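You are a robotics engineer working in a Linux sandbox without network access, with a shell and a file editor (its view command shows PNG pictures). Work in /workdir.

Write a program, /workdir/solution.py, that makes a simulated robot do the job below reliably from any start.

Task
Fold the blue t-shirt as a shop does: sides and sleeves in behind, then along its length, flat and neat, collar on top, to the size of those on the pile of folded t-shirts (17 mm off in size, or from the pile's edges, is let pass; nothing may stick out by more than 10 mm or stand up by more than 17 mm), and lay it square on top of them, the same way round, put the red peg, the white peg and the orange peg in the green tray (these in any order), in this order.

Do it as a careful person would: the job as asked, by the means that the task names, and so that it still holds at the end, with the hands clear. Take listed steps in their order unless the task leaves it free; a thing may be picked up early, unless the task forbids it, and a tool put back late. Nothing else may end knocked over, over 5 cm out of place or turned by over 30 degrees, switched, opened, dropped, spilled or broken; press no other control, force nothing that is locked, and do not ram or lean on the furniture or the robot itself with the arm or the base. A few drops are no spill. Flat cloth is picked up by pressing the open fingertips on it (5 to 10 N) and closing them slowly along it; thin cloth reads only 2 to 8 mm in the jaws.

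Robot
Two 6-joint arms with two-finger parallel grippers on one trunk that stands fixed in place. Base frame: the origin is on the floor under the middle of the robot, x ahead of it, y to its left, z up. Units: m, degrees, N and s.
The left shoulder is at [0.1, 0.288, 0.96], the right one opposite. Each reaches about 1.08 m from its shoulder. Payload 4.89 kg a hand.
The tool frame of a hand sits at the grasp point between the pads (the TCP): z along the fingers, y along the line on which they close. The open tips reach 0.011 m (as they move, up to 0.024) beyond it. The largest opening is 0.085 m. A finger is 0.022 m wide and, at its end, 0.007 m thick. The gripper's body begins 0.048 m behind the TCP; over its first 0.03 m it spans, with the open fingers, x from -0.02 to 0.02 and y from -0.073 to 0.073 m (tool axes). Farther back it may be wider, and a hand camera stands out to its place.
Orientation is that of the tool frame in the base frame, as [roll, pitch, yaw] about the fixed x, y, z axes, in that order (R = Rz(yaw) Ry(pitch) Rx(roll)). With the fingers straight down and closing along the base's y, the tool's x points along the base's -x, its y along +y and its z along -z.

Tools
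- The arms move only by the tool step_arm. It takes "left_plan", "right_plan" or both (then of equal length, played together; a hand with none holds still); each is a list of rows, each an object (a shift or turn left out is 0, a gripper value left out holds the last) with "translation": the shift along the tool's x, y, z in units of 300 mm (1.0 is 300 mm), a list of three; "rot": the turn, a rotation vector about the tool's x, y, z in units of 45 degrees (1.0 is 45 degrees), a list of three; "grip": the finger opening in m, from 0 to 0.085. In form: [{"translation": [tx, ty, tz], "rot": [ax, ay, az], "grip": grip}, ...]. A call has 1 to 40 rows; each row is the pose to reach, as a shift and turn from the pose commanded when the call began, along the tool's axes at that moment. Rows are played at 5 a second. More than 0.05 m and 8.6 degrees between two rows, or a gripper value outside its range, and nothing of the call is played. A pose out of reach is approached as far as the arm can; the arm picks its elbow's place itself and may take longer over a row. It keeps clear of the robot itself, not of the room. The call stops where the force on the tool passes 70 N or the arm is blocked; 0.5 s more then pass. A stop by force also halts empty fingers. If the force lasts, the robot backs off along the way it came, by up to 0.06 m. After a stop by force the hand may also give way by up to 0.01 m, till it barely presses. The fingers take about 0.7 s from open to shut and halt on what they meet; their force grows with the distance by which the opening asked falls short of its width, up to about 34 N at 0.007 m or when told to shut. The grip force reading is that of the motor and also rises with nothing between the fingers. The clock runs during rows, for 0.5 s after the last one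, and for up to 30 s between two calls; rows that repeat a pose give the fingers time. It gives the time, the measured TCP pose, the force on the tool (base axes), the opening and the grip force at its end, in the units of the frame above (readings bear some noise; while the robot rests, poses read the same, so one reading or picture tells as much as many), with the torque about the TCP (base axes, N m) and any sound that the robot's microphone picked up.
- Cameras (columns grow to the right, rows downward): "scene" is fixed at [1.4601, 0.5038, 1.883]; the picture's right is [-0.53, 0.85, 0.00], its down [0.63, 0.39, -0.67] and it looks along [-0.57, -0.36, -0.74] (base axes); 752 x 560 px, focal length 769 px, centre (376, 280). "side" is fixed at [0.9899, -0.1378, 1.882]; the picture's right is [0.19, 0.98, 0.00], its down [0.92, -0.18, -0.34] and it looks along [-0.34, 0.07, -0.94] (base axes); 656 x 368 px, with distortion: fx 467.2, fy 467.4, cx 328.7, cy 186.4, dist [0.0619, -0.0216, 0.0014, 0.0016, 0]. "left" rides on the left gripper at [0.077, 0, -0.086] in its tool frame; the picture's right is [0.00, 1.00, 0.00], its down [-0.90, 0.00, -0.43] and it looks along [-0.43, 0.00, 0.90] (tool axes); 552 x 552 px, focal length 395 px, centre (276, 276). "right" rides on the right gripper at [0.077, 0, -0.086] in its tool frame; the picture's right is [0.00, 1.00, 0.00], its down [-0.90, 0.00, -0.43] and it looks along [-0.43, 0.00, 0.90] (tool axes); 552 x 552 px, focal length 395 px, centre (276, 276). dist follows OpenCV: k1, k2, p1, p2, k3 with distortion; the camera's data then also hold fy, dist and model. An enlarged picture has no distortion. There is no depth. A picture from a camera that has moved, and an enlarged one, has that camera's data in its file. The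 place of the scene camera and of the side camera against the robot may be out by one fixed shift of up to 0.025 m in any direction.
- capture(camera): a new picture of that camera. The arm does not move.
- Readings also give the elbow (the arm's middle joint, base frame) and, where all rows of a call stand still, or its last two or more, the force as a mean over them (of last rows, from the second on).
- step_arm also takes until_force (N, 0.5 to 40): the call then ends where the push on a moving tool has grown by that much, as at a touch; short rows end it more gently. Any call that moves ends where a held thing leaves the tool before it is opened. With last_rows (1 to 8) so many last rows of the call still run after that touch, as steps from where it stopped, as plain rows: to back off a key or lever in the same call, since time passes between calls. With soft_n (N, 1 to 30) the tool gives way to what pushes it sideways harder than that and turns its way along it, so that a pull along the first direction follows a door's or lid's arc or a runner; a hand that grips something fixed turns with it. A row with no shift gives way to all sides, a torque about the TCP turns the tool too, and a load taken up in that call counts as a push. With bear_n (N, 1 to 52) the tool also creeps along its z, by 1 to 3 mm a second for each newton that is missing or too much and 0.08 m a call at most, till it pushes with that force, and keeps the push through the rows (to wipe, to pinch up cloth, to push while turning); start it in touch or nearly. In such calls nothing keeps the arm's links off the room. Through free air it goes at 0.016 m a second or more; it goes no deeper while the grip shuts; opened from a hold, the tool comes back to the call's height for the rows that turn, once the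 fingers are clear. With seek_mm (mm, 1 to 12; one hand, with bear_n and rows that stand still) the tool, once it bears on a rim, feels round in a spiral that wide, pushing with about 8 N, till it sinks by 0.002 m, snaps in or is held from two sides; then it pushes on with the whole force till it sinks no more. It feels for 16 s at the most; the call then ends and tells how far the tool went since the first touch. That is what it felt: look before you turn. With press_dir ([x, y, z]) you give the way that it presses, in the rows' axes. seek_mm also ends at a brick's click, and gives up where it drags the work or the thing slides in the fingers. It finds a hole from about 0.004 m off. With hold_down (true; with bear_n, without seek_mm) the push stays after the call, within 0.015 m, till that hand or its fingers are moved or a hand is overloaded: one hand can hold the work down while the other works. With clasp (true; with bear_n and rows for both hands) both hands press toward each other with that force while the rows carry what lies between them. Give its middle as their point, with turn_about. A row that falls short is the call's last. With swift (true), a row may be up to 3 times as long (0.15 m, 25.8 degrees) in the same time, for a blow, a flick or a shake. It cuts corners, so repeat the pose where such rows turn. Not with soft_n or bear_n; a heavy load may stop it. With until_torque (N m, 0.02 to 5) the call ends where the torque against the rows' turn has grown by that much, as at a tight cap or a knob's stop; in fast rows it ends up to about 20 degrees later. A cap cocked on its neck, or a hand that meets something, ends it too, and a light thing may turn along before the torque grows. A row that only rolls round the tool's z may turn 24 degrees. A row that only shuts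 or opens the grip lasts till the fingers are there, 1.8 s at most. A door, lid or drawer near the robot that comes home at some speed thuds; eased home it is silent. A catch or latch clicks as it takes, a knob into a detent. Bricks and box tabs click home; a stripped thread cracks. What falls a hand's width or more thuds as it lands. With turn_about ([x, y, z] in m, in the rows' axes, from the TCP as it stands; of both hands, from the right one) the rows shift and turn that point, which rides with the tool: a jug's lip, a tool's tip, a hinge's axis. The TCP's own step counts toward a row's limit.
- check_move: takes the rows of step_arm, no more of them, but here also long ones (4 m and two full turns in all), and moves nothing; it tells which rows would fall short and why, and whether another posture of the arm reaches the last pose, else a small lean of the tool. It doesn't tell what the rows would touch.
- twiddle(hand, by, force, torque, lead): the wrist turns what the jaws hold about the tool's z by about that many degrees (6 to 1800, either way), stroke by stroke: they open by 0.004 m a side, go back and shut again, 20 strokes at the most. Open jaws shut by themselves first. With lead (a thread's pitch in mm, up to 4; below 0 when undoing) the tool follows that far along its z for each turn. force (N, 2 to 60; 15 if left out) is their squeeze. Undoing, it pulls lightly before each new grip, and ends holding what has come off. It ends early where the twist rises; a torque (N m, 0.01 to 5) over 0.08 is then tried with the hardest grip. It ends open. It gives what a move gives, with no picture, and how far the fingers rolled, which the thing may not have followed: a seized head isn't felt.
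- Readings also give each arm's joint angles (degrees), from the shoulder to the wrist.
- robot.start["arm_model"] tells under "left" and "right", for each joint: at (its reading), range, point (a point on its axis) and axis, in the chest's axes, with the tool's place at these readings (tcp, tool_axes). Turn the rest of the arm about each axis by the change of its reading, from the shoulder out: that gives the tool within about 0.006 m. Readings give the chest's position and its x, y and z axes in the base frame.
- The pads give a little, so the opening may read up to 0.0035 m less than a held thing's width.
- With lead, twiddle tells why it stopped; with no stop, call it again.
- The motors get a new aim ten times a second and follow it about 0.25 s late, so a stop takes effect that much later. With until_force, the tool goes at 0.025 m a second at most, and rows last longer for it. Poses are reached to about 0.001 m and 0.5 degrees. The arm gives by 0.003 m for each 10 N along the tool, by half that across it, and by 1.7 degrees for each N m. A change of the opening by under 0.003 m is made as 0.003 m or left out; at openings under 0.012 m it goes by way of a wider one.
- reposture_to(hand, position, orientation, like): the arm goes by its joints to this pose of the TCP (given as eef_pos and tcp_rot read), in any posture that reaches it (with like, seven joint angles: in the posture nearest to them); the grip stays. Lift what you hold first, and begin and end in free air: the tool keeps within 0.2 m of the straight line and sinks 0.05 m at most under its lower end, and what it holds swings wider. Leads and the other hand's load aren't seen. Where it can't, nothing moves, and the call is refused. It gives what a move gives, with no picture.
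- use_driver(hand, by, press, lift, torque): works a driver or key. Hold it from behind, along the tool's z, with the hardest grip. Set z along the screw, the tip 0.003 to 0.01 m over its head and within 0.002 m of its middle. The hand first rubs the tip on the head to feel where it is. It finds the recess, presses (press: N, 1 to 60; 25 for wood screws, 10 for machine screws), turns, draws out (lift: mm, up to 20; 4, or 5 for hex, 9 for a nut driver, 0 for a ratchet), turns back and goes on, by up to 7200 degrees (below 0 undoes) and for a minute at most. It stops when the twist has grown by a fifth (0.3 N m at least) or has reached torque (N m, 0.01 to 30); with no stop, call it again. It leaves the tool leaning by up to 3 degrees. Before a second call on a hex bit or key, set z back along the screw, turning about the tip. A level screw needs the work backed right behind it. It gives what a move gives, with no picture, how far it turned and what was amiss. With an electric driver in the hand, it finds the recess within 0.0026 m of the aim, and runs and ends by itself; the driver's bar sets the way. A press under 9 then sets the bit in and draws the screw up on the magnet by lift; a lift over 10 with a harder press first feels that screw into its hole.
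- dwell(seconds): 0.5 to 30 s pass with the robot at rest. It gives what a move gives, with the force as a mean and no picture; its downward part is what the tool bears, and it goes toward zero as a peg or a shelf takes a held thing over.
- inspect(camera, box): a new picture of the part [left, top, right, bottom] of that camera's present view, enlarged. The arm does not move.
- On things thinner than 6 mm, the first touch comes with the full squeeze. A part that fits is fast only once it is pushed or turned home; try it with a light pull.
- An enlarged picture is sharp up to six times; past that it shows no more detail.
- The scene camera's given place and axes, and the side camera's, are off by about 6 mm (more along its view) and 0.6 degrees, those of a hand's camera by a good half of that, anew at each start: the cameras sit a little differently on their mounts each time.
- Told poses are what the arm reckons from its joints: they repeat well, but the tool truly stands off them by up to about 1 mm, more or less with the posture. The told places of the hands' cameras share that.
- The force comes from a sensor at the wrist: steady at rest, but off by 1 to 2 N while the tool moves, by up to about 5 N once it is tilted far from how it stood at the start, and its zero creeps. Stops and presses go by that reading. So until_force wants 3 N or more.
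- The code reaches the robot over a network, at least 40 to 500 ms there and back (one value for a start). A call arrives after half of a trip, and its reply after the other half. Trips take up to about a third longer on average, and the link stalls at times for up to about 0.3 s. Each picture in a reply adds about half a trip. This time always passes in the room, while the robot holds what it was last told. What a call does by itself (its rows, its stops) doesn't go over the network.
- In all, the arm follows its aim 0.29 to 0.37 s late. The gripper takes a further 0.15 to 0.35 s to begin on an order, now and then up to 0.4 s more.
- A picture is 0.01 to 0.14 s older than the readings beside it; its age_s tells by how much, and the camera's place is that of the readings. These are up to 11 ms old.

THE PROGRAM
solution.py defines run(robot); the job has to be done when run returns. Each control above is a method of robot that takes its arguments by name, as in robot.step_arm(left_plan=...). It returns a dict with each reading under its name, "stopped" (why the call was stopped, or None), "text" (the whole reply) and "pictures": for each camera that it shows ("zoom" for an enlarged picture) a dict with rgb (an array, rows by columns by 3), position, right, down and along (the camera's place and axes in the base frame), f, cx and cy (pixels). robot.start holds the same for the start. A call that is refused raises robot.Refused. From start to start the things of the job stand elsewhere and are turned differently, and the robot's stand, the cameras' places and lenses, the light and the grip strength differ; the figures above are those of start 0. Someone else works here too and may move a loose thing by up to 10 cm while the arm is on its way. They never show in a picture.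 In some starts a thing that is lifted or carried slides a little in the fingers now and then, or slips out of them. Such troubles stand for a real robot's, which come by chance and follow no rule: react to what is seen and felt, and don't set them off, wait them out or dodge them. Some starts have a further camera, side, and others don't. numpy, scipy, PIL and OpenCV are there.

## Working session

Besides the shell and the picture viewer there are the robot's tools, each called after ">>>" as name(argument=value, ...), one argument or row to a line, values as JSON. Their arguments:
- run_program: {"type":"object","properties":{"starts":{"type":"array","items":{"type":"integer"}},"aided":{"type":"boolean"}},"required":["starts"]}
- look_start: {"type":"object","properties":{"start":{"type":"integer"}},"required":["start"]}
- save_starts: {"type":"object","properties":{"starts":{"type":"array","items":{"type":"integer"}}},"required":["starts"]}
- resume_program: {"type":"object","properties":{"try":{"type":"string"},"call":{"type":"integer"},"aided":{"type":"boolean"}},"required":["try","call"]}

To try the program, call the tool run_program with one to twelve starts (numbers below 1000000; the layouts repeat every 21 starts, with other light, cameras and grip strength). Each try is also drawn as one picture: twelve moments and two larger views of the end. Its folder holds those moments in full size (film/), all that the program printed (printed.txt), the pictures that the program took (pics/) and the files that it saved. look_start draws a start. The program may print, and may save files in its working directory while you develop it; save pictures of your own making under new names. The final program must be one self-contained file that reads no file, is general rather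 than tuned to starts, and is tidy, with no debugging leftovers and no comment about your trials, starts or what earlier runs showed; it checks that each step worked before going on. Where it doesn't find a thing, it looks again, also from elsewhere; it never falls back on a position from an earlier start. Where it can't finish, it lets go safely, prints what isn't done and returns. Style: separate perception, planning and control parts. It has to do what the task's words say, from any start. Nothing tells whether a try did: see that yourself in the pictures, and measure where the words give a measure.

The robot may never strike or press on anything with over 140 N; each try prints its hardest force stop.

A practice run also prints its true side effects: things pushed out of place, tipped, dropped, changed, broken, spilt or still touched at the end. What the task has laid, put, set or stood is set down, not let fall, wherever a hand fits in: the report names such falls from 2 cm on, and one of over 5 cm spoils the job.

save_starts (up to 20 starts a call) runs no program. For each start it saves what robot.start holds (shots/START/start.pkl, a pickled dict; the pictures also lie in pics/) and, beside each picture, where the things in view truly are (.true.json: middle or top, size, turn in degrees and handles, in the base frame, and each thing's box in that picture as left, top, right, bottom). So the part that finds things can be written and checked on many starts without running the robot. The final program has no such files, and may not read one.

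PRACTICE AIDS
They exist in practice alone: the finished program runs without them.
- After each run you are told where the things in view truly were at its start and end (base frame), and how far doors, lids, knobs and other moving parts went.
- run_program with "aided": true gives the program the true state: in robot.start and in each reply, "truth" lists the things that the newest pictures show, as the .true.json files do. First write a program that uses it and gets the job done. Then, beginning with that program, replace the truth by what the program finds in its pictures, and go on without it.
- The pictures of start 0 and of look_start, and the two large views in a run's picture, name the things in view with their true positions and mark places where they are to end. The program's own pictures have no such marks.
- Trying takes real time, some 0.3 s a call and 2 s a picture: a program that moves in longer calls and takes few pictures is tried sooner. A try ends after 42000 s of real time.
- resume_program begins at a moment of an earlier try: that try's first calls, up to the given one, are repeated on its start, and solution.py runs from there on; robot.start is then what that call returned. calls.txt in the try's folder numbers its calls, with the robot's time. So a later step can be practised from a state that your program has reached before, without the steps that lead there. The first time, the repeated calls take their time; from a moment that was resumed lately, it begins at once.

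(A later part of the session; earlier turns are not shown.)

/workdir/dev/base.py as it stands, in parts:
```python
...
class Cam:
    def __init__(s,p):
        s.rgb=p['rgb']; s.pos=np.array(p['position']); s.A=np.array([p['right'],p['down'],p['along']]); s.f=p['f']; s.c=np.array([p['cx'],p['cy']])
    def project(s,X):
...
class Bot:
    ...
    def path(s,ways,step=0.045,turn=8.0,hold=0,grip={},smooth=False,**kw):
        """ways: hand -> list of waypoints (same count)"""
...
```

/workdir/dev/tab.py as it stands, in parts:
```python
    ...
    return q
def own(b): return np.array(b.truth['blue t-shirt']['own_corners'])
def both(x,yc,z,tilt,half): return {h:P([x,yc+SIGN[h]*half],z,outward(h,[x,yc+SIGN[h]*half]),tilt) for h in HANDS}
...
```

View /workdir/tmp/a.png

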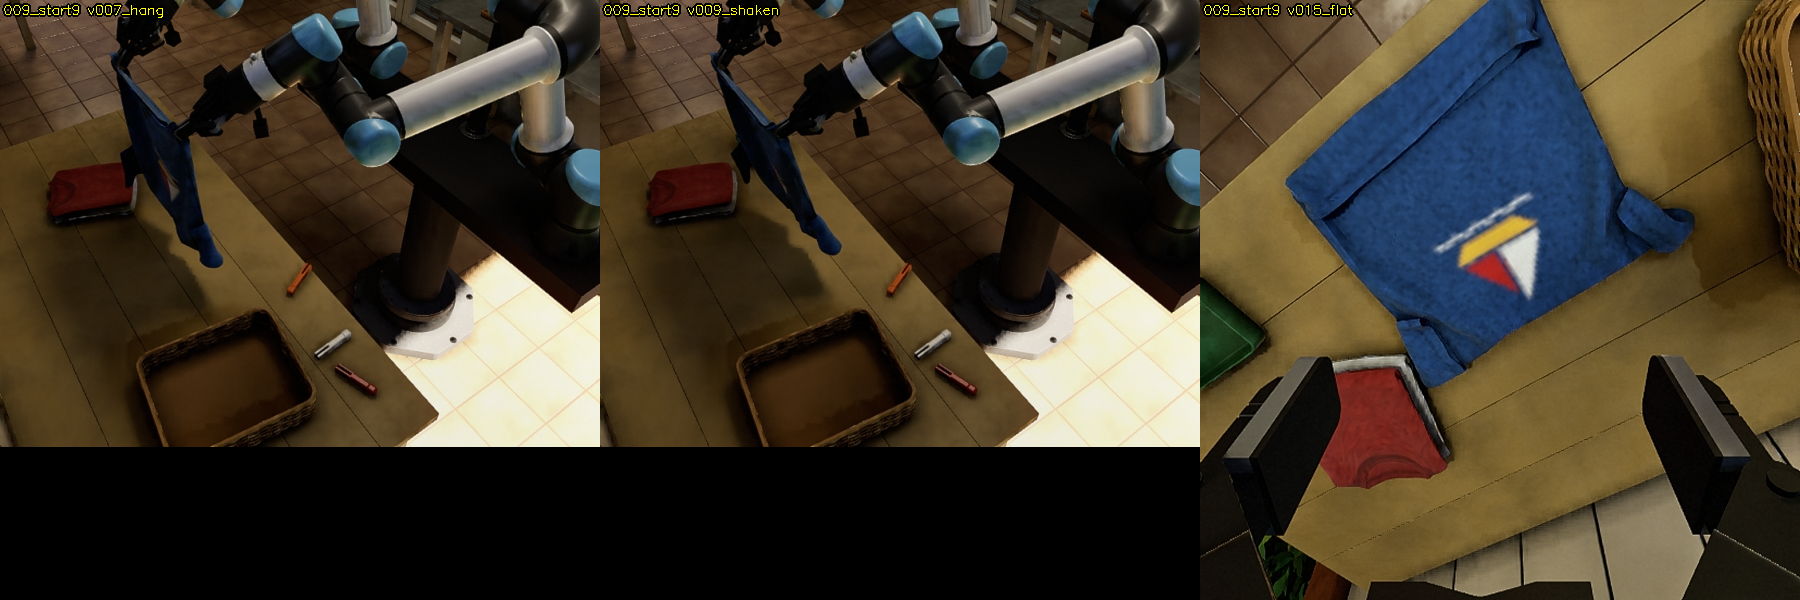

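```bash
cd /workdir
for s in 10 9 0; do grep 'TRUTH' runs/008_start$s/log.txt | sed -n '4,7p' | sed 's/top.*//' | cut -c1-200; done
cat > dev/ortho.py <<'EOF'
import json,cv2,numpy as np,sys
def load(f):
    p=json.load(open(f[:-4]+'.json')); p['rgb']=cv2.imread(f)[...,::-1].copy(); return p
def ortho(p,z,x0,x1,y0,y1,res):
    X,Y=np.meshgrid(np.arange(x1,x0,-res),np.arange(y1,y0,-res),indexing='ij')
    d=np.stack([X,Y,np.full_like(X,z)],-1)-p['position']
    w=d@np.array(p['along'])
    u=p['cx']+p['f']*(d@np.array(p['right']))/w; v=p['cy']+p['f']*(d@np.array(p['down']))/w
    return cv2.remap(p['rgb'],u.astype('f4'),v.astype('f4'),cv2.INTER_CUBIC)
def view(f,x0=0.55,x1=1.1,half=0.33,res=0.001,z=0.745,yc=None):
    p=load(f)
    if yc is None: yc=round(p['truth']['centre'][1],1) if p.get('truth') else 0
    o=ortho(p,z,x0,x1,yc-half,yc+half,res).astype('f4'); o=np.clip(255*(o/np.percentile(o.max(-1),90)*0.85)**0.85,0,255).astype('u1')[...,::-1].copy()
    for x in np.arange(np.ceil(x0*10)/10,x1,0.1):
        for y in np.arange(np.ceil((yc-half)*10)/10,yc+half,0.1): cv2.drawMarker(o,(int((yc+half-y)/res),int((x1-x)/res)),(0,0,0),0,7,1)
        cv2.putText(o,f'{x:.1f}',(0,int((x1-x)/res)),0,0.4,(255,255,255),1)
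    for y in np.arange(np.ceil((yc-half)*10)/10,yc+half,0.1): cv2.putText(o,f'{y:.1f}',(int((yc+half-y)/res)-10,o.shape[0]-4),0,0.4,(255,255,255),1)
    t=p.get('truth')
    if t:
        for k,q in enumerate(t['own_corners']+[t['neck']]): cv2.putText(o,'0123n'[k],(int((yc+half-q[1])/res)-4,int((x1-q[0])/res)+4),0,0.45,(0,0,255),1)
    cv2.putText(o,f.split('/')[-2]+' '+f.split('/')[-1][:-4],(3,13),0,0.45,(0,255,255),1)
    return o
if __name__=='__main__':
    out,cols,res=sys.argv[1],int(sys.argv[2]),float(sys.argv[3])/1000
    import os
    ims=[view(f,res=res) for f in sys.argv[4:] if os.path.exists(f)]
    H=min(i.shape[0] for i in ims);W=min(i.shape[1] for i in ims); ims=[i[:H,:W] for i in ims]
    while len(ims)%cols: ims.append(np.zeros_like(ims[0]))
    cv2.imwrite(out,np.vstack([np.hstack(ims[r:r+cols]) for r in range(0,len(ims),cols)]))
EOF
python3 dev/ortho.py tmp/a.png 2 0.9 runs/008_start{10,0}/v*d2.png runs/008_start10/v*flat.png runs/009_start9/v015_flat.png
```

```text
   #20 TRUTH right None own [[0.793, -0.141, 1.016], [0.713, -0.051, 0.86], [0.793, -0.004, 0.889], [0.765, -0.049, 1.379]] neck [0.796, -0.056, 1.119] open 0.12 
   #24 TRUTH scene d2_str own [[0.896, -0.103, 0.998], [0.876, -0.277, 1.124], [0.891, -0.164, 0.845], [0.884, 0.194, 1.159]] neck [0.887, 0.082, 0.924] open 0.2 
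   #28 TRUTH right d2 own [[0.763, -0.066, 0.756], [0.61, -0.27, 0.756], [0.907, -0.123, 0.749], [0.633, 0.192, 0.766]] neck [0.804, 0.12, 0.742] open 0.7 
   #34 TRUTH scene sleeves_hang own [[0.763, -0.054, 0.75], [0.665, -0.202, 0.756], [0.943, -0.16, 0.847], [0.688, 0.224, 0.896]] neck [0.811, 0.064, 0.782] open 0.42 
   #20 TRUTH right None own [[0.719, -0.209, 1.004], [0.731, -0.186, 0.843], [0.771, -0.139, 0.88], [0.754, -0.142, 1.365]] neck [0.818, -0.175, 1.113] open 0.13 
   #24 TRUTH scene d2_str own [[0.916, -0.196, 0.981], [0.866, -0.383, 1.137], [0.843, -0.272, 0.861], [0.874, 0.101, 1.147]] neck [0.874, -0.023, 0.924] open 0.22 
   #28 TRUTH right d2 own [[0.772, -0.168, 0.749], [0.602, -0.366, 0.743], [0.869, -0.252, 0.746], [0.631, 0.095, 0.766]] neck [0.788, -0.003, 0.742] open 0.63 
   #34 TRUTH scene sleeves_hang own [[0.819, 0.0, 0.872], [0.828, -0.294, 0.902], [0.845, -0.36, 1.224], [0.832, 0.082, 1.218]] neck [0.858, -0.137, 1.121] open 0.18 
   #20 TRUTH right None own [[0.808, -0.315, 1.029], [0.749, -0.174, 0.863], [0.856, -0.227, 0.892], [0.819, -0.209, 1.373]] neck [0.856, -0.242, 1.122] open 0.15 
   #24 TRUTH scene d2_str own [[0.902, -0.246, 1.005], [0.861, -0.429, 1.132], [0.886, -0.332, 0.868], [0.886, 0.035, 1.153]] neck [0.888, -0.075, 0.929] open 0.19 
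   #28 TRUTH right d2 own [[0.804, -0.198, 0.754], [0.69, -0.392, 0.768], [0.895, -0.294, 0.741], [0.681, 0.036, 0.759]] neck [0.851, -0.042, 0.742] open 0.63 
   #34 TRUTH scene sleeves_hang own [[0.814, -0.081, 0.9], [0.824, -0.378, 0.906], [0.859, -0.41, 1.219], [0.844, 0.013, 1.225]] neck [0.855, -0.196, 1.105] open 0.18 
```

View /workdir/tmp/a.png

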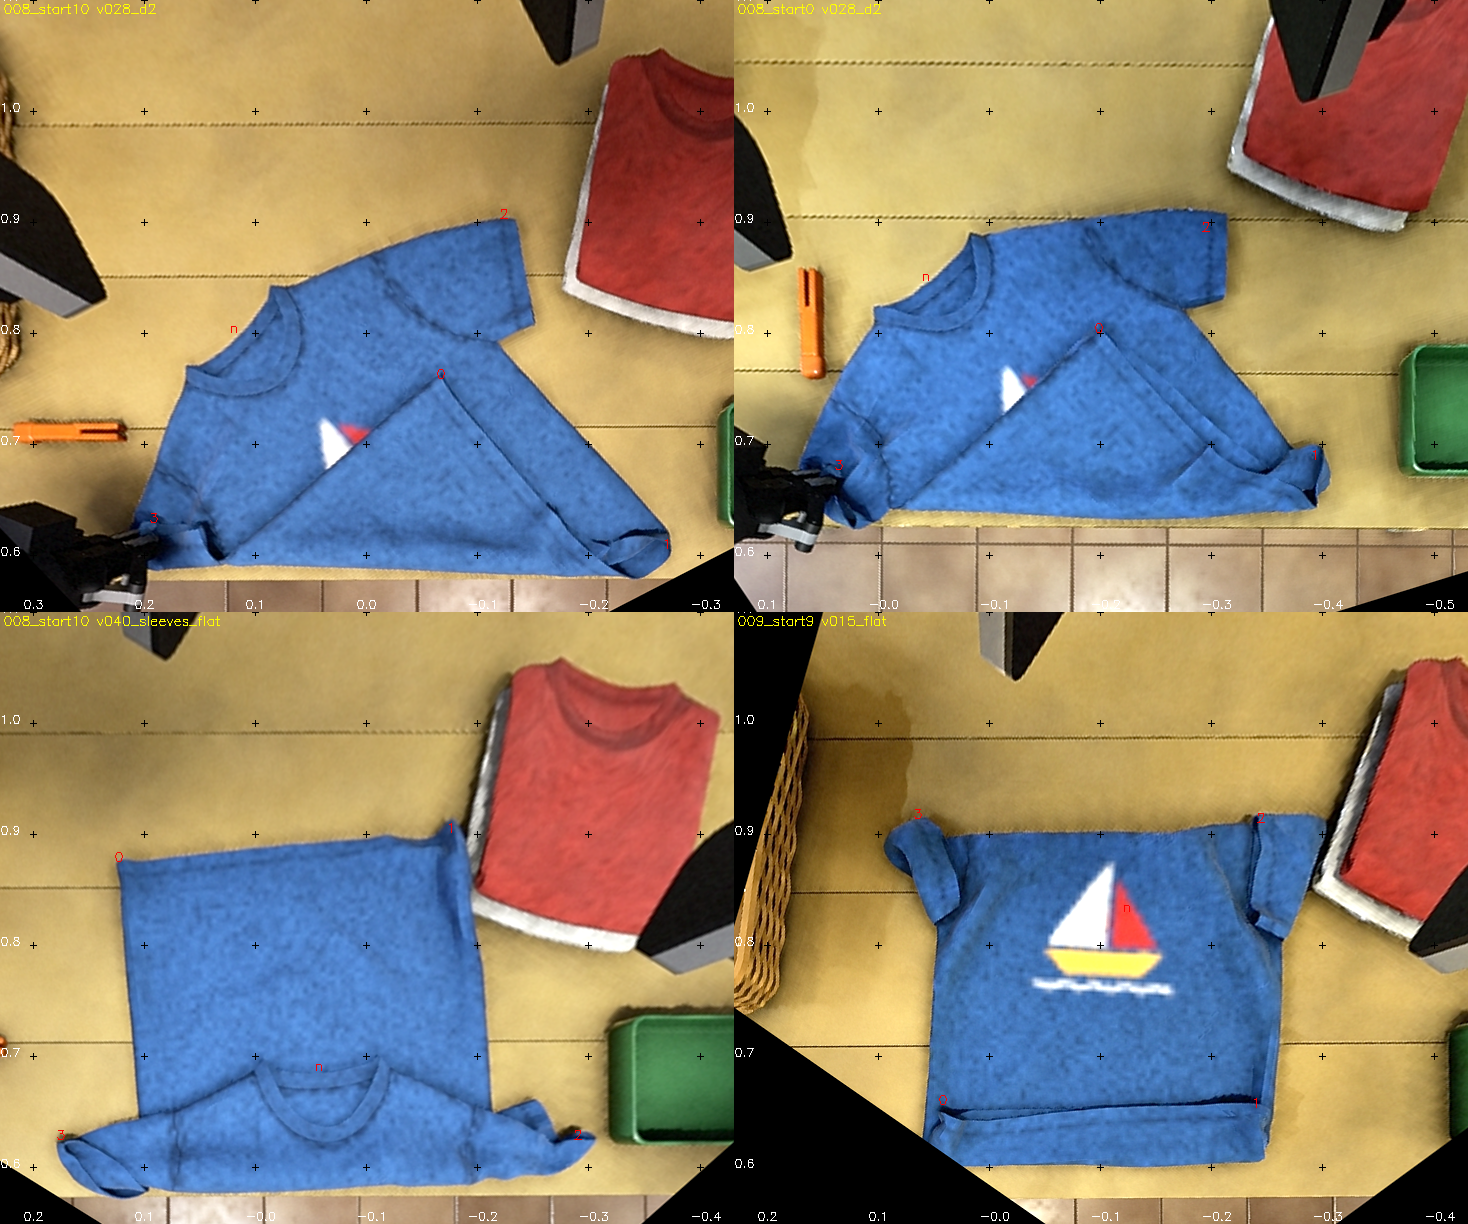

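```bash
cd /workdir; ls; ls dev runs; wc -l dev/*.py
```

```text
dev
pics
runs
shots
solution.py
start0
tmp
dev:
air.py
base.py
e1.py
e2.py
e3.py
e4.py
e5.py
e6.py
lay.py
mont.py
ortho.py
p0.py
tab.py

runs:
002_start1
003_start10
004_start1
004_start10
004_start11
004_start4
005_start1
006_start10
006_start14
006_start15
006_start17
006_start2
006_start8
007_start10
007_start17
007_start18
007_start9
008_start0
008_start10
008_start17
008_start18
008_start2
008_start3
008_start9
009_start9
   53 dev/air.py
  142 dev/base.py
   19 dev/e1.py
   19 dev/e2.py
   17 dev/e3.py
   37 dev/e4.py
   39 dev/e5.py
   10 dev/e6.py
    4 dev/lay.py
   15 dev/mont.py
   29 dev/ortho.py
   58 dev/p0.py
   51 dev/tab.py
  493 total
```

```bash
cd /workdir/dev; cat base.py; cat lay.py
```

```text
import time, pickle, json
import numpy as np, cv2
from scipy import ndimage as ndi
from scipy.spatial.transform import Rotation as Rot
np.set_printoptions(precision=3,suppress=True,linewidth=200)
HANDS=("left","right")
OTHER={"left":"right","right":"left"}
BASE={"left":np.array([0.06,0.42,0.96]),"right":np.array([0.06,-0.42,0.96])}
OFF={"left":-0.134,"right":0.134}
_log=None
def log(*a):
    global _log
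    if _log is None: _log=open('log.txt','w')
    print(*a,file=_log,flush=True)
def wrap(a,m=360): return (a+m/2)%m-m/2
def unit(deg): return np.array([np.cos(np.radians(deg)),np.sin(np.radians(deg))])
def heading(v): return np.degrees(np.arctan2(v[1],v[0]))
def P(xy,z,head=0,tilt=0,roll=0): return np.array([xy[0],xy[1],z,head,tilt,roll],float)
def rot(q): return Rot.from_euler('ZYZ',[q[3],-q[4],q[5]],degrees=True).as_matrix()@np.diag([-1.,1,-1])
def ik(h,q):
    """returns stretch (m, <=0.817), roll joint, wrist bend, wrist1 pos"""
    R=rot(q); z=R[:,2]; W=q[:3]-0.242*z-BASE[h]
    r=np.hypot(W[0],W[1])
    psi=np.arctan2(W[1],W[0])-np.arcsin(np.clip(OFF[h]/r,-1,1))
    n=np.array([-np.sin(psi),np.cos(psi),0]); a=np.cross(z,n); s=np.linalg.norm(a); a/=s
    w1=W-0.1*a-OFF[h]*n
    roll=np.degrees(np.arctan2(R[:,1]@a,-R[:,0]@a))
    return np.linalg.norm(w1),roll,np.degrees(np.arcsin(min(1,s))),w1+BASE[h]
def ok(h,q,D=0.808):
    d,roll,b,w1=ik(h,q)
    return 0.25<d<D and abs(roll)<172 and b>20
def outward(h,xy): return heading(np.array(xy[:2])-BASE[h][:2])

class Cam:
    def __init__(s,p):
        s.rgb=p['rgb']; s.pos=np.array(p['position']); s.A=np.array([p['right'],p['down'],p['along']]); s.f=p['f']; s.c=np.array([p['cx'],p['cy']])
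    def project(s,X):
        d=(np.asarray(X)-s.pos)@s.A.T
        return s.c+s.f*d[...,:2]/np.maximum(d[...,2:],1e-6)
    def ray(s,uv):
        uv=np.asarray(uv,float)
        return np.concatenate([(uv-s.c)/s.f,np.ones(uv.shape[:-1]+(1,))],-1)@s.A
    def onplane(s,uv,z):
        d=s.ray(uv); return s.pos+d*((z-s.pos[2])/d[...,2:])


TABLE=0.74
def tipext(w): return np.interp(w,[0,0.012,0.025,0.04,0.055,0.07,0.085],[0.0237,0.0242,0.0237,0.0223,0.0198,0.0159,0.0108])
def blue(rgb):
    f=cv2.GaussianBlur(rgb,(0,0),0.8).astype(np.float32); r,g,b=f[...,0],f[...,1],f[...,2]
    return (b>1.35*r+4)&(b>1.08*g+2)
def largest(m):
    n,lab,st,_=cv2.connectedComponentsWithStats(m.astype(np.uint8))
    if n<2: return m&False
    return lab==1+np.argmax(st[1:,4])
def triangulate(rays):
    A=np.zeros((3,3));c=np.zeros(3)
    for o,d in rays:
        d=d/np.linalg.norm(d); M=np.eye(3)-np.outer(d,d); A+=M; c+=M@o
    return np.linalg.solve(A,c)
def ease(n):
    t=np.arange(1,n+1)/n
    return t-np.sin(2*np.pi*t)/(2*np.pi)*0.7

class Bot:
    def __init__(s,robot):
        s.r=robot; s.last=robot.start; s.q={}; s.cmd={}; s.t0=time.time(); s.truth={t['name']:t for t in robot.start.get('truth',[])}
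        s.ncall=0
        for h in HANDS:
            p,R=s.cmd[h]=s.measured(h); z=R[:,2]
            tilt=np.degrees(np.arccos(np.clip(-z[2],-1,1))); head=heading(z) if tilt>2 else outward(h,p)
            if abs(wrap(head-outward(h,p)))>110: head=wrap(head+180); tilt=-tilt
            if abs(tilt)<=2: tilt=0
            M=(rot(P(p,0,head,tilt,0))@np.diag([-1.,1,-1])).T@R@np.diag([-1.,1,-1])
            s.q[h]=P(p,p[2],head,tilt,heading(M[:,0]))
    def measured(s,h):
        return np.array(s.last[h+'_eef_pos']),Rot.from_euler('xyz',s.last[h+'_tcp_rot'],degrees=True).as_matrix()
    def pos(s,h): return np.array(s.last[h+'_eef_pos'])
    def width(s,h): return s.last[h+'_gripper_width']
    def force(s,h): return np.array(s.last[h+'_wrist_force'])
    def rows(s,h,Q,G):
        p0,R0=s.cmd[h]; out=[]
        for i,q in enumerate(Q):
            row={'translation':(R0.T@(q[:3]-p0)/0.3).tolist(),'rot':(Rot.from_matrix(R0.T@rot(q)).as_rotvec(degrees=True)/45).tolist()}
            if G is not None and G[i] is not None: row['grip']=float(G[i])
            out.append(row)
        return out
    def play(s,plans,grips={},**kw):
        n=len(next(iter(plans.values())))
        for h,Q in plans.items():
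            bad=[i for i,q in enumerate(Q) if not ok(h,q,0.815)]
            if bad: log('  !! unreachable',h,bad,Q[bad[0]],np.array(ik(h,Q[bad[0]])[:3]))
        for k in range(0,n,40):
            args={h+'_plan':s.rows(h,Q[k:k+40],grips[h][k:k+40] if h in grips else None) for h,Q in plans.items()}
            t=time.time(); c=s.last['clock']
            s.last=s.r.step_arm(**args,**kw); s.ncall+=1
            short=False
            for h,Q in plans.items():
                Q=Q[k:k+40]; p,R=s.measured(h)
                e=np.linalg.norm(p-Q[-1][:3]); ea=np.degrees(Rot.from_matrix(R.T@rot(Q[-1])).magnitude())
                log(f"  #{s.ncall} t={s.last['clock']:.1f}(+{s.last['clock']-c:.1f},{len(Q)}r) real {time.time()-s.t0:.0f}(+{time.time()-t:.0f}) {h[0]} {p} {np.round(Q[-1][3:])} err {e*1000:.1f} {ea:.1f} F {s.force(h)} w {s.width(h)} gf {s.last[h+'_grip_force']} {(s.last['stopped'] or '')[:90]} {s.last.get('sound','')}")
                if s.last['stopped'] or e>0.015 or ea>5 or 'bear_n' in kw:
                    near=min(Q+[s.q[h]],key=lambda q:np.linalg.norm(q[:3]-p)+0.3*Rot.from_matrix(R.T@rot(q)).magnitude())
                    s.q[h]=np.r_[p,near[3:]]; s.cmd[h]=(p,R); short=True
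                else:
                    s.q[h]=np.array(Q[-1]); s.cmd[h]=(s.q[h][:3].copy(),rot(s.q[h]))
            if short: break
        return s.last
    def path(s,ways,step=0.045,turn=8.0,hold=0,grip={},smooth=False,**kw):
        """ways: hand -> list of waypoints (same count)"""
        W={h:np.array([s.q[h]]+list(w)) for h,w in ways.items()}
        cost=0
        for h,w in W.items():
            c=[]
            for a,b in zip(w[:-1],w[1:]):
                R=Rot.from_matrix([rot(a+(b-a)*t) for t in np.linspace(0,1,9)])
                c.append(max(np.linalg.norm(b[:3]-a[:3])/step,np.degrees((R[:-1].inv()*R[1:]).magnitude().max())*8/turn,1e-3))
            cost=np.maximum(cost,c)
        if smooth:
            S=np.r_[0,np.cumsum(cost)]; n=max(2,int(np.ceil(S[-1]*1.7))); u=ease(n)*S[-1]
        else:
            S=np.r_[0,np.cumsum(np.ceil(cost-1e-4))]; n=int(S[-1]); u=np.arange(1,n+1)
        u=np.r_[u,[S[-1]]*hold]
        plans={h:list(np.stack([np.interp(u,S,w[:,k]) for k in range(6)],1)) for h,w in W.items()}
        return s.play(plans,{h:[g]*len(u) for h,g in grip.items()},**kw)
    def move(s,left=None,right=None,fast=False,**kw):
        ways={h:(q if isinstance(q,list) else [q]) for h,q in (('left',left),('right',right)) if q is not None}
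        if fast: kw=dict(step=0.10,turn=20,swift=True)|kw
        return s.path(ways,**kw)
    def grip(s,n=1,**ws):
        return s.play({h:[s.q[h]]*n for h in ws},{h:[min(0.085,max(0,s.width(h)+(w-s.width(h))*(i+1)/n)) for i in range(n)] for h,w in ws.items()})
    def cap(s,c,name=None):
        if c not in s.r.start['pictures'] and c=='side' and s.r.start['clock']==0: return None
        r=s.r.capture(camera=c); s.ncall+=1
        s.truth.update({t['name']:t for t in r.get('truth',[])})
        t=s.truth.get('blue t-shirt')
        if t: log(f'   #{s.ncall} TRUTH',c,name,'own',t['own_corners'],'neck',t['neck'],'open',t['lies_open'],'top',t['top_z'],'centre',t['centre'])
        cam=Cam(r['pictures'][c])
        if name:
            cv2.imwrite(f'v{s.ncall:03d}_{name}.png',cam.rgb[...,::-1])
            json.dump({k:np.asarray(v).tolist() for k,v in r['pictures'][c].items() if k!='rgb'}|{'truth':t},open(f'v{s.ncall:03d}_{name}.json','w'))
        return cam
PEGS={0: [0.733, 0.391], 1: [0.669, 0.201], 2: [0.734, 0.434], 3: [0.719, 0.449], 4: [0.693, 0.719], 5: [0.692, 0.247], 6: [0.654, 0.245], 7: [0.707, 0.324], 8: [0.651, 0.222], 9: [0.675, 0.413], 10: [0.681, 0.488], 11: [0.715, 0.6], 12: [0.742, 0.236], 13: [0.694, 0.081], 14: [0.676, 0.232], 15: [0.697, 0.258], 16: [0.667, 0.075], 17: [0.654, 0.402], 18: [0.645, 0.436], 19: [0.671, 0.146]}
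def layout(b):
    c=np.array(b.truth['red peg']['centre'][:2]); k=min(PEGS,key=lambda i:np.linalg.norm(c-PEGS[i]))
    return k if np.linalg.norm(c-PEGS[k])<0.004 else 20
```

```bash
cd /workdir/dev; cat air.py; cat tab.py; cat e5.py
```

```text
SIGN={'left':1,'right':-1}
def lowest_ray(cam,axis_xy,top):
    m=blue(cam.rgb); m=cv2.morphologyEx(m.astype(np.uint8),cv2.MORPH_OPEN,np.ones((3,3)))>0
    v,u=np.mgrid[:m.shape[0],:m.shape[1]]
    d=cam.ray(np.stack([u,v],-1)); n=np.r_[axis_xy-cam.pos[:2],0]; dist=np.linalg.norm(n); n/=dist
    X=cam.pos+d*(dist/np.maximum(d@n,1e-3))[...,None]
    m&=(np.linalg.norm(X[...,:2]-axis_xy,axis=-1)<0.2)&(X[...,2]<top+0.05)
    m=largest(m)
    if m.sum()<200: return None
    z=np.where(m,X[...,2],9); sel=z<z.min()+0.004
    k=np.argmin(z); sel&=np.linalg.norm(X-X.reshape(-1,3)[k],axis=-1)<0.03
    return d[sel].mean(0),X[sel].mean(0)
def side_view(h,xy,z,turn,back=0.16):
    head=outward(h,xy)-SIGN[h]*turn
    return P(xy-back*unit(head),z,head,62)
def hold_pose(h,xy,z):
    return P(xy,z,outward(h,xy),np.interp(z,[0.9,1.35],[30,75]))
def regrasp_lowest(b,hold,xy,tag):
    g=OTHER[hold]; zl=0.87
    for it in range(3):
        cam=b.cap(g,f'{tag}a'); r=lowest_ray(cam,xy,b.q[hold][2])
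        log('lowest',r and r[1])
        dz=-0.15 if r is None else zl-r[1][2]
        if abs(dz)<0.04: break
        b.move(**{hold:hold_pose(hold,xy,min(1.5,b.q[hold][2]+dz))},smooth=True,fast=True)
    rays=[(cam.pos,r[0])]
    b.move(**{g:side_view(g,xy,r[1][2]+0.02,0)},fast=True)
    cam=b.cap(g,f'{tag}b'); r=lowest_ray(cam,xy,b.q[hold][2]); rays.append((cam.pos,r[0]))
    X=triangulate(rays); L=b.q[hold][2]-X[2]
    log('lowest 3d',X,'length',L,r[1])
    head=b.q[g][3]; q=P(X,X[2]+0.022,head,62); z=rot(q)[:,2]
    q[:3]-=z*0.004
    pre=q.copy(); pre[:2]-=0.07*unit(head)
    b.move(**{g:[pre,q]},grip={g:0.085})
    b.cap(g,f'{tag}c')
    b.grip(**{g:0})
    b.cap('scene',f'{tag}s')
    return L
def swing_round(b,hold,xy,L,upto):
    """turn the line between the hands: `hold` starts on top"""
    g=OTHER[hold]; ways={hold:[],g:[]}
    for a in np.linspace(0,upto,5)[1:]:
        r=0.42*L; zc=np.interp(a,[0,90,180],[b.q[hold][2]-L/2,1.22,1.2])
        d=np.array([0,SIGN[hold]*np.sin(np.radians(a)),np.cos(np.radians(a))])*r
        c=np.r_[xy,zc]
        ways[hold].append(hold_pose(hold,(c+d)[:2],(c+d)[2])); ways[g].append(hold_pose(g,(c-d)[:2],(c-d)[2]))
    b.move(**ways,smooth=True,fast=True,step=0.08)
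def from_basket(b,c,xy):
    h='left'; head=outward(h,c)
    b.move(left=P(c[:2]-0.03*unit(head),0.9,head,22),right=side_view('right',xy,0.92,40),grip={h:0.04},fast=True)
    b.move(left=P(c[:2]-0.01*unit(head),0.815,head,22))
    b.grip(left=0)
    b.move(left=[P(c[:2]-0.05*unit(head),1.1,head,45),hold_pose(h,(c[:2]+xy)/2,1.28),hold_pose(h,xy,1.3)],smooth=True,fast=True)
def table_pose(h,xy,close,z=0.0,w=0.04,tilt=None,D=0.80,prefer=None):
    """fingertips level at xy, z above the table, closing along the heading `close`"""
    out=outward(h,xy); best=None
    for head in (out+wrap(close-90-out,180),):
        for t in ([tilt] if tilt is not None else range(0,31,3)):
            q=tip_pose(xy,z,head,t,w)
            if ok(h,q,D) and ok(h,q+[0,0,0.05,0,0,0],D+0.008): return q
    if tilt is not None: return q
    d=wrap(close-90-out,180)
    if abs(d)<6: log('!! no table pose',h,xy); return q
    return table_pose(h,xy,close-np.sign(d)*5,z,w,None,D)
def tip_pose(xy,z,head,t,w=0.0,roll=0):
    e=tipext(w); a=np.radians(t)
    return P(np.array(xy[:2])-e*np.sin(a)*unit(head),TABLE+z+e*np.cos(a)+0.011*abs(np.sin(a)),head,t,roll)
def up(q,dz): return q+np.array([0,0,dz,0,0,0])
def pinch(b,w=0.04,press=0.001,mode=0,**qs):
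    b.move(**{h:[np.r_[(b.q[h][:3]+up(q,0.05)[:3])/2,q[3:5]*[0.5,1]+b.q[h][3:5]*[0.5,0],(q[5]+b.q[h][5])/2],up(q,0.05)] for h,q in qs.items()},grip={h:w for h in qs},fast=True)
    b.move(**{h:[up(q,0.012),up(q,0.004),up(q,-press)] for h,q in qs.items()})
    if mode==0: b.grip(**{h:0 for h in qs})
    else: b.play({h:[up(q,-press+0.0004*i) for i in range(1,6)] for h,q in qs.items()},{h:[w*0.75,w*0.5,w*0.25,0,0] for h in qs})
def look_pose(h,xy,dist=0.56):
    head=outward(h,xy)
    for t in range(-8,50,3):
        a=np.radians(t+25.5-7); c=np.r_[np.array(xy)-dist*np.sin(a)*unit(head),TABLE+dist*np.cos(a)]
        q=P(c,c[2],head,t); q[:3]-=rot(q)@[0.077,0,-0.086]
        if ok(h,q,0.79): return q
    return q
def own(b): return np.array(b.truth['blue t-shirt']['own_corners'])
def both(x,yc,z,tilt,half): return {h:P([x,yc+SIGN[h]*half],z,outward(h,[x,yc+SIGN[h]*half]),tilt) for h in HANDS}
def seq(*ps): return {h:[p[h] for p in ps] for h in HANDS}
def span(b): return np.linalg.norm(b.q['left'][:3]-b.q['right'][:3])
def stretch(b,most=0.25):
    b.move(**{h:b.q[h]+[0,SIGN[h]*most/2,0,0,0,0] for h in HANDS},step=0.005,until_force=3)
    log('stretched to',span(b))
    return span(b)
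def shake(b,n=2,ax=0.05,az=0.04):
    b.play({h:[b.q[h]+np.array([ax*np.sin(k*np.pi/2),0,az*(-1)**k*(k%2==1),0,0,0]) for k in range(1,4*n+1)] for h in HANDS},swift=True)
def lay(b,yc,W,drop,edge,far=0.9):
    zt=TABLE+drop
    b.move(**seq(both(far,yc,zt+0.03,50,W/2),both(far-0.01,yc,zt-0.04,45,W/2),both(0.6*far+0.4*edge,yc,TABLE+0.45*drop,32,W/2),both(edge+0.08,yc,0.795,20,W/2),both(edge+0.03,yc,0.772,15,W/2)),smooth=True,fast=True,step=0.08)
def park(h,yc): return P([0.52,yc+SIGN[h]*0.36],1.0,outward(h,[0.52,yc+SIGN[h]*0.36]))
def air_true(b,g,X):
    head=b.q[g][3]; q=P(X,X[2]+0.018,head,62); pre=q.copy(); pre[:2]-=0.07*unit(head)
    b.move(**{g:[pre,q]},grip={g:0.085}); b.grip(**{g:0})
def release_look(b,h,yc,name,also=False):
    o=OTHER[h]
    b.grip(**({h:0.04,o:0.04} if also else {h:0.04}))
    ways={h:[up(b.q[h],0.08),look_pose(h,[0.8,yc])]}
    if also: ways[o]=[up(b.q[o],0.08),park(o,yc)]
    b.move(**ways,grip={h:0.085},fast=True)
    return b.cap(h,name)
def run(robot):
    b=Bot(robot)
    c=np.array(b.truth['blue t-shirt']['centre']); tx,ty=b.truth['peg dish']['top'][:2]
    V={10:3,18:1,17:2,9:3,2:1,3:2,0:3,11:1}[layout(b)]; log('variant',V)
    edge=tx-0.1; yc=ty+0.35
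    xy=np.array([edge+0.17,yc])
    def centre(): return np.array(b.truth['blue t-shirt']['centre'])
    def pinch_true(h,X):
        d=centre()[:2]-X[:2]; d/=np.linalg.norm(d)
        pinch(b,**{h:table_pose(h,X[:2]+0.018*d,heading(d)+90)})
    def diag(hold,name):
        g=OTHER[hold]
        b.move(**{g:side_view(g,xy,0.93,0)},fast=True,hold=3)
        b.cap(g); o=own(b); i=int(np.argmin(o[:2,2])); X=o[i]; L=np.linalg.norm(b.pos(hold)-X)-0.02
        air_true(b,g,X)
        e=both(0.86,yc,1.15,50,L/2); s=SIGN[hold]
        b.move(**{hold:[hold_pose(hold,xy+[0.03,s*0.13],b.q[hold][2]-0.04),e[hold]],g:[hold_pose(g,xy+[0.03,-s*0.13],1.0),e[g]]},smooth=True,fast=True,step=0.08)
        b.cap('scene',name+'_str')
        lay(b,yc,L,0.27,edge)
    def spread(name,W0,drop):
        b.move(**{h:[up(b.q[h],0.12)+[0.05,0,0,0,0,0],both(0.82,yc,1.22,55,W0/2)[h]] for h in HANDS},smooth=True,fast=True,step=0.08)
        W=stretch(b); b.cap('scene',name+'_hang')
        shake(b); b.cap('scene',name+'_shaken')
        lay(b,yc,W-0.005,drop,edge)
        release_look(b,'left',yc,name+'_flat',True)
    from_basket(b,c,xy)
    diag('left','d1')
    if V==1:
        release_look(b,'left',yc,'d1'); o=own(b); pinch_true('left',o[2+np.argmax(o[2:,0])])
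        spread('side',0.26,0.40)
    if V==2:
        release_look(b,'right',yc,'d1'); o=own(b); pinch_true('right',o[2+np.argmax(o[2:,0])])
        spread('top',0.2,0.40)
    if V==3:
        release_look(b,'left',yc,'d1',True); o=own(b); j=2+np.argmax(o[2:,0]); pinch_true('left',o[j])
        b.move(left=[up(b.q['left'],0.2),hold_pose('left',xy,1.36)],right=[b.q['right'],side_view('right',xy,0.93,20)],smooth=True,fast=True,grip={'right':0.085})
        diag('left','d2')
        release_look(b,'right',yc,'d2'); o=own(b); pinch_true('right',o[5-j])
        spread('sleeves',0.34,0.40)
```

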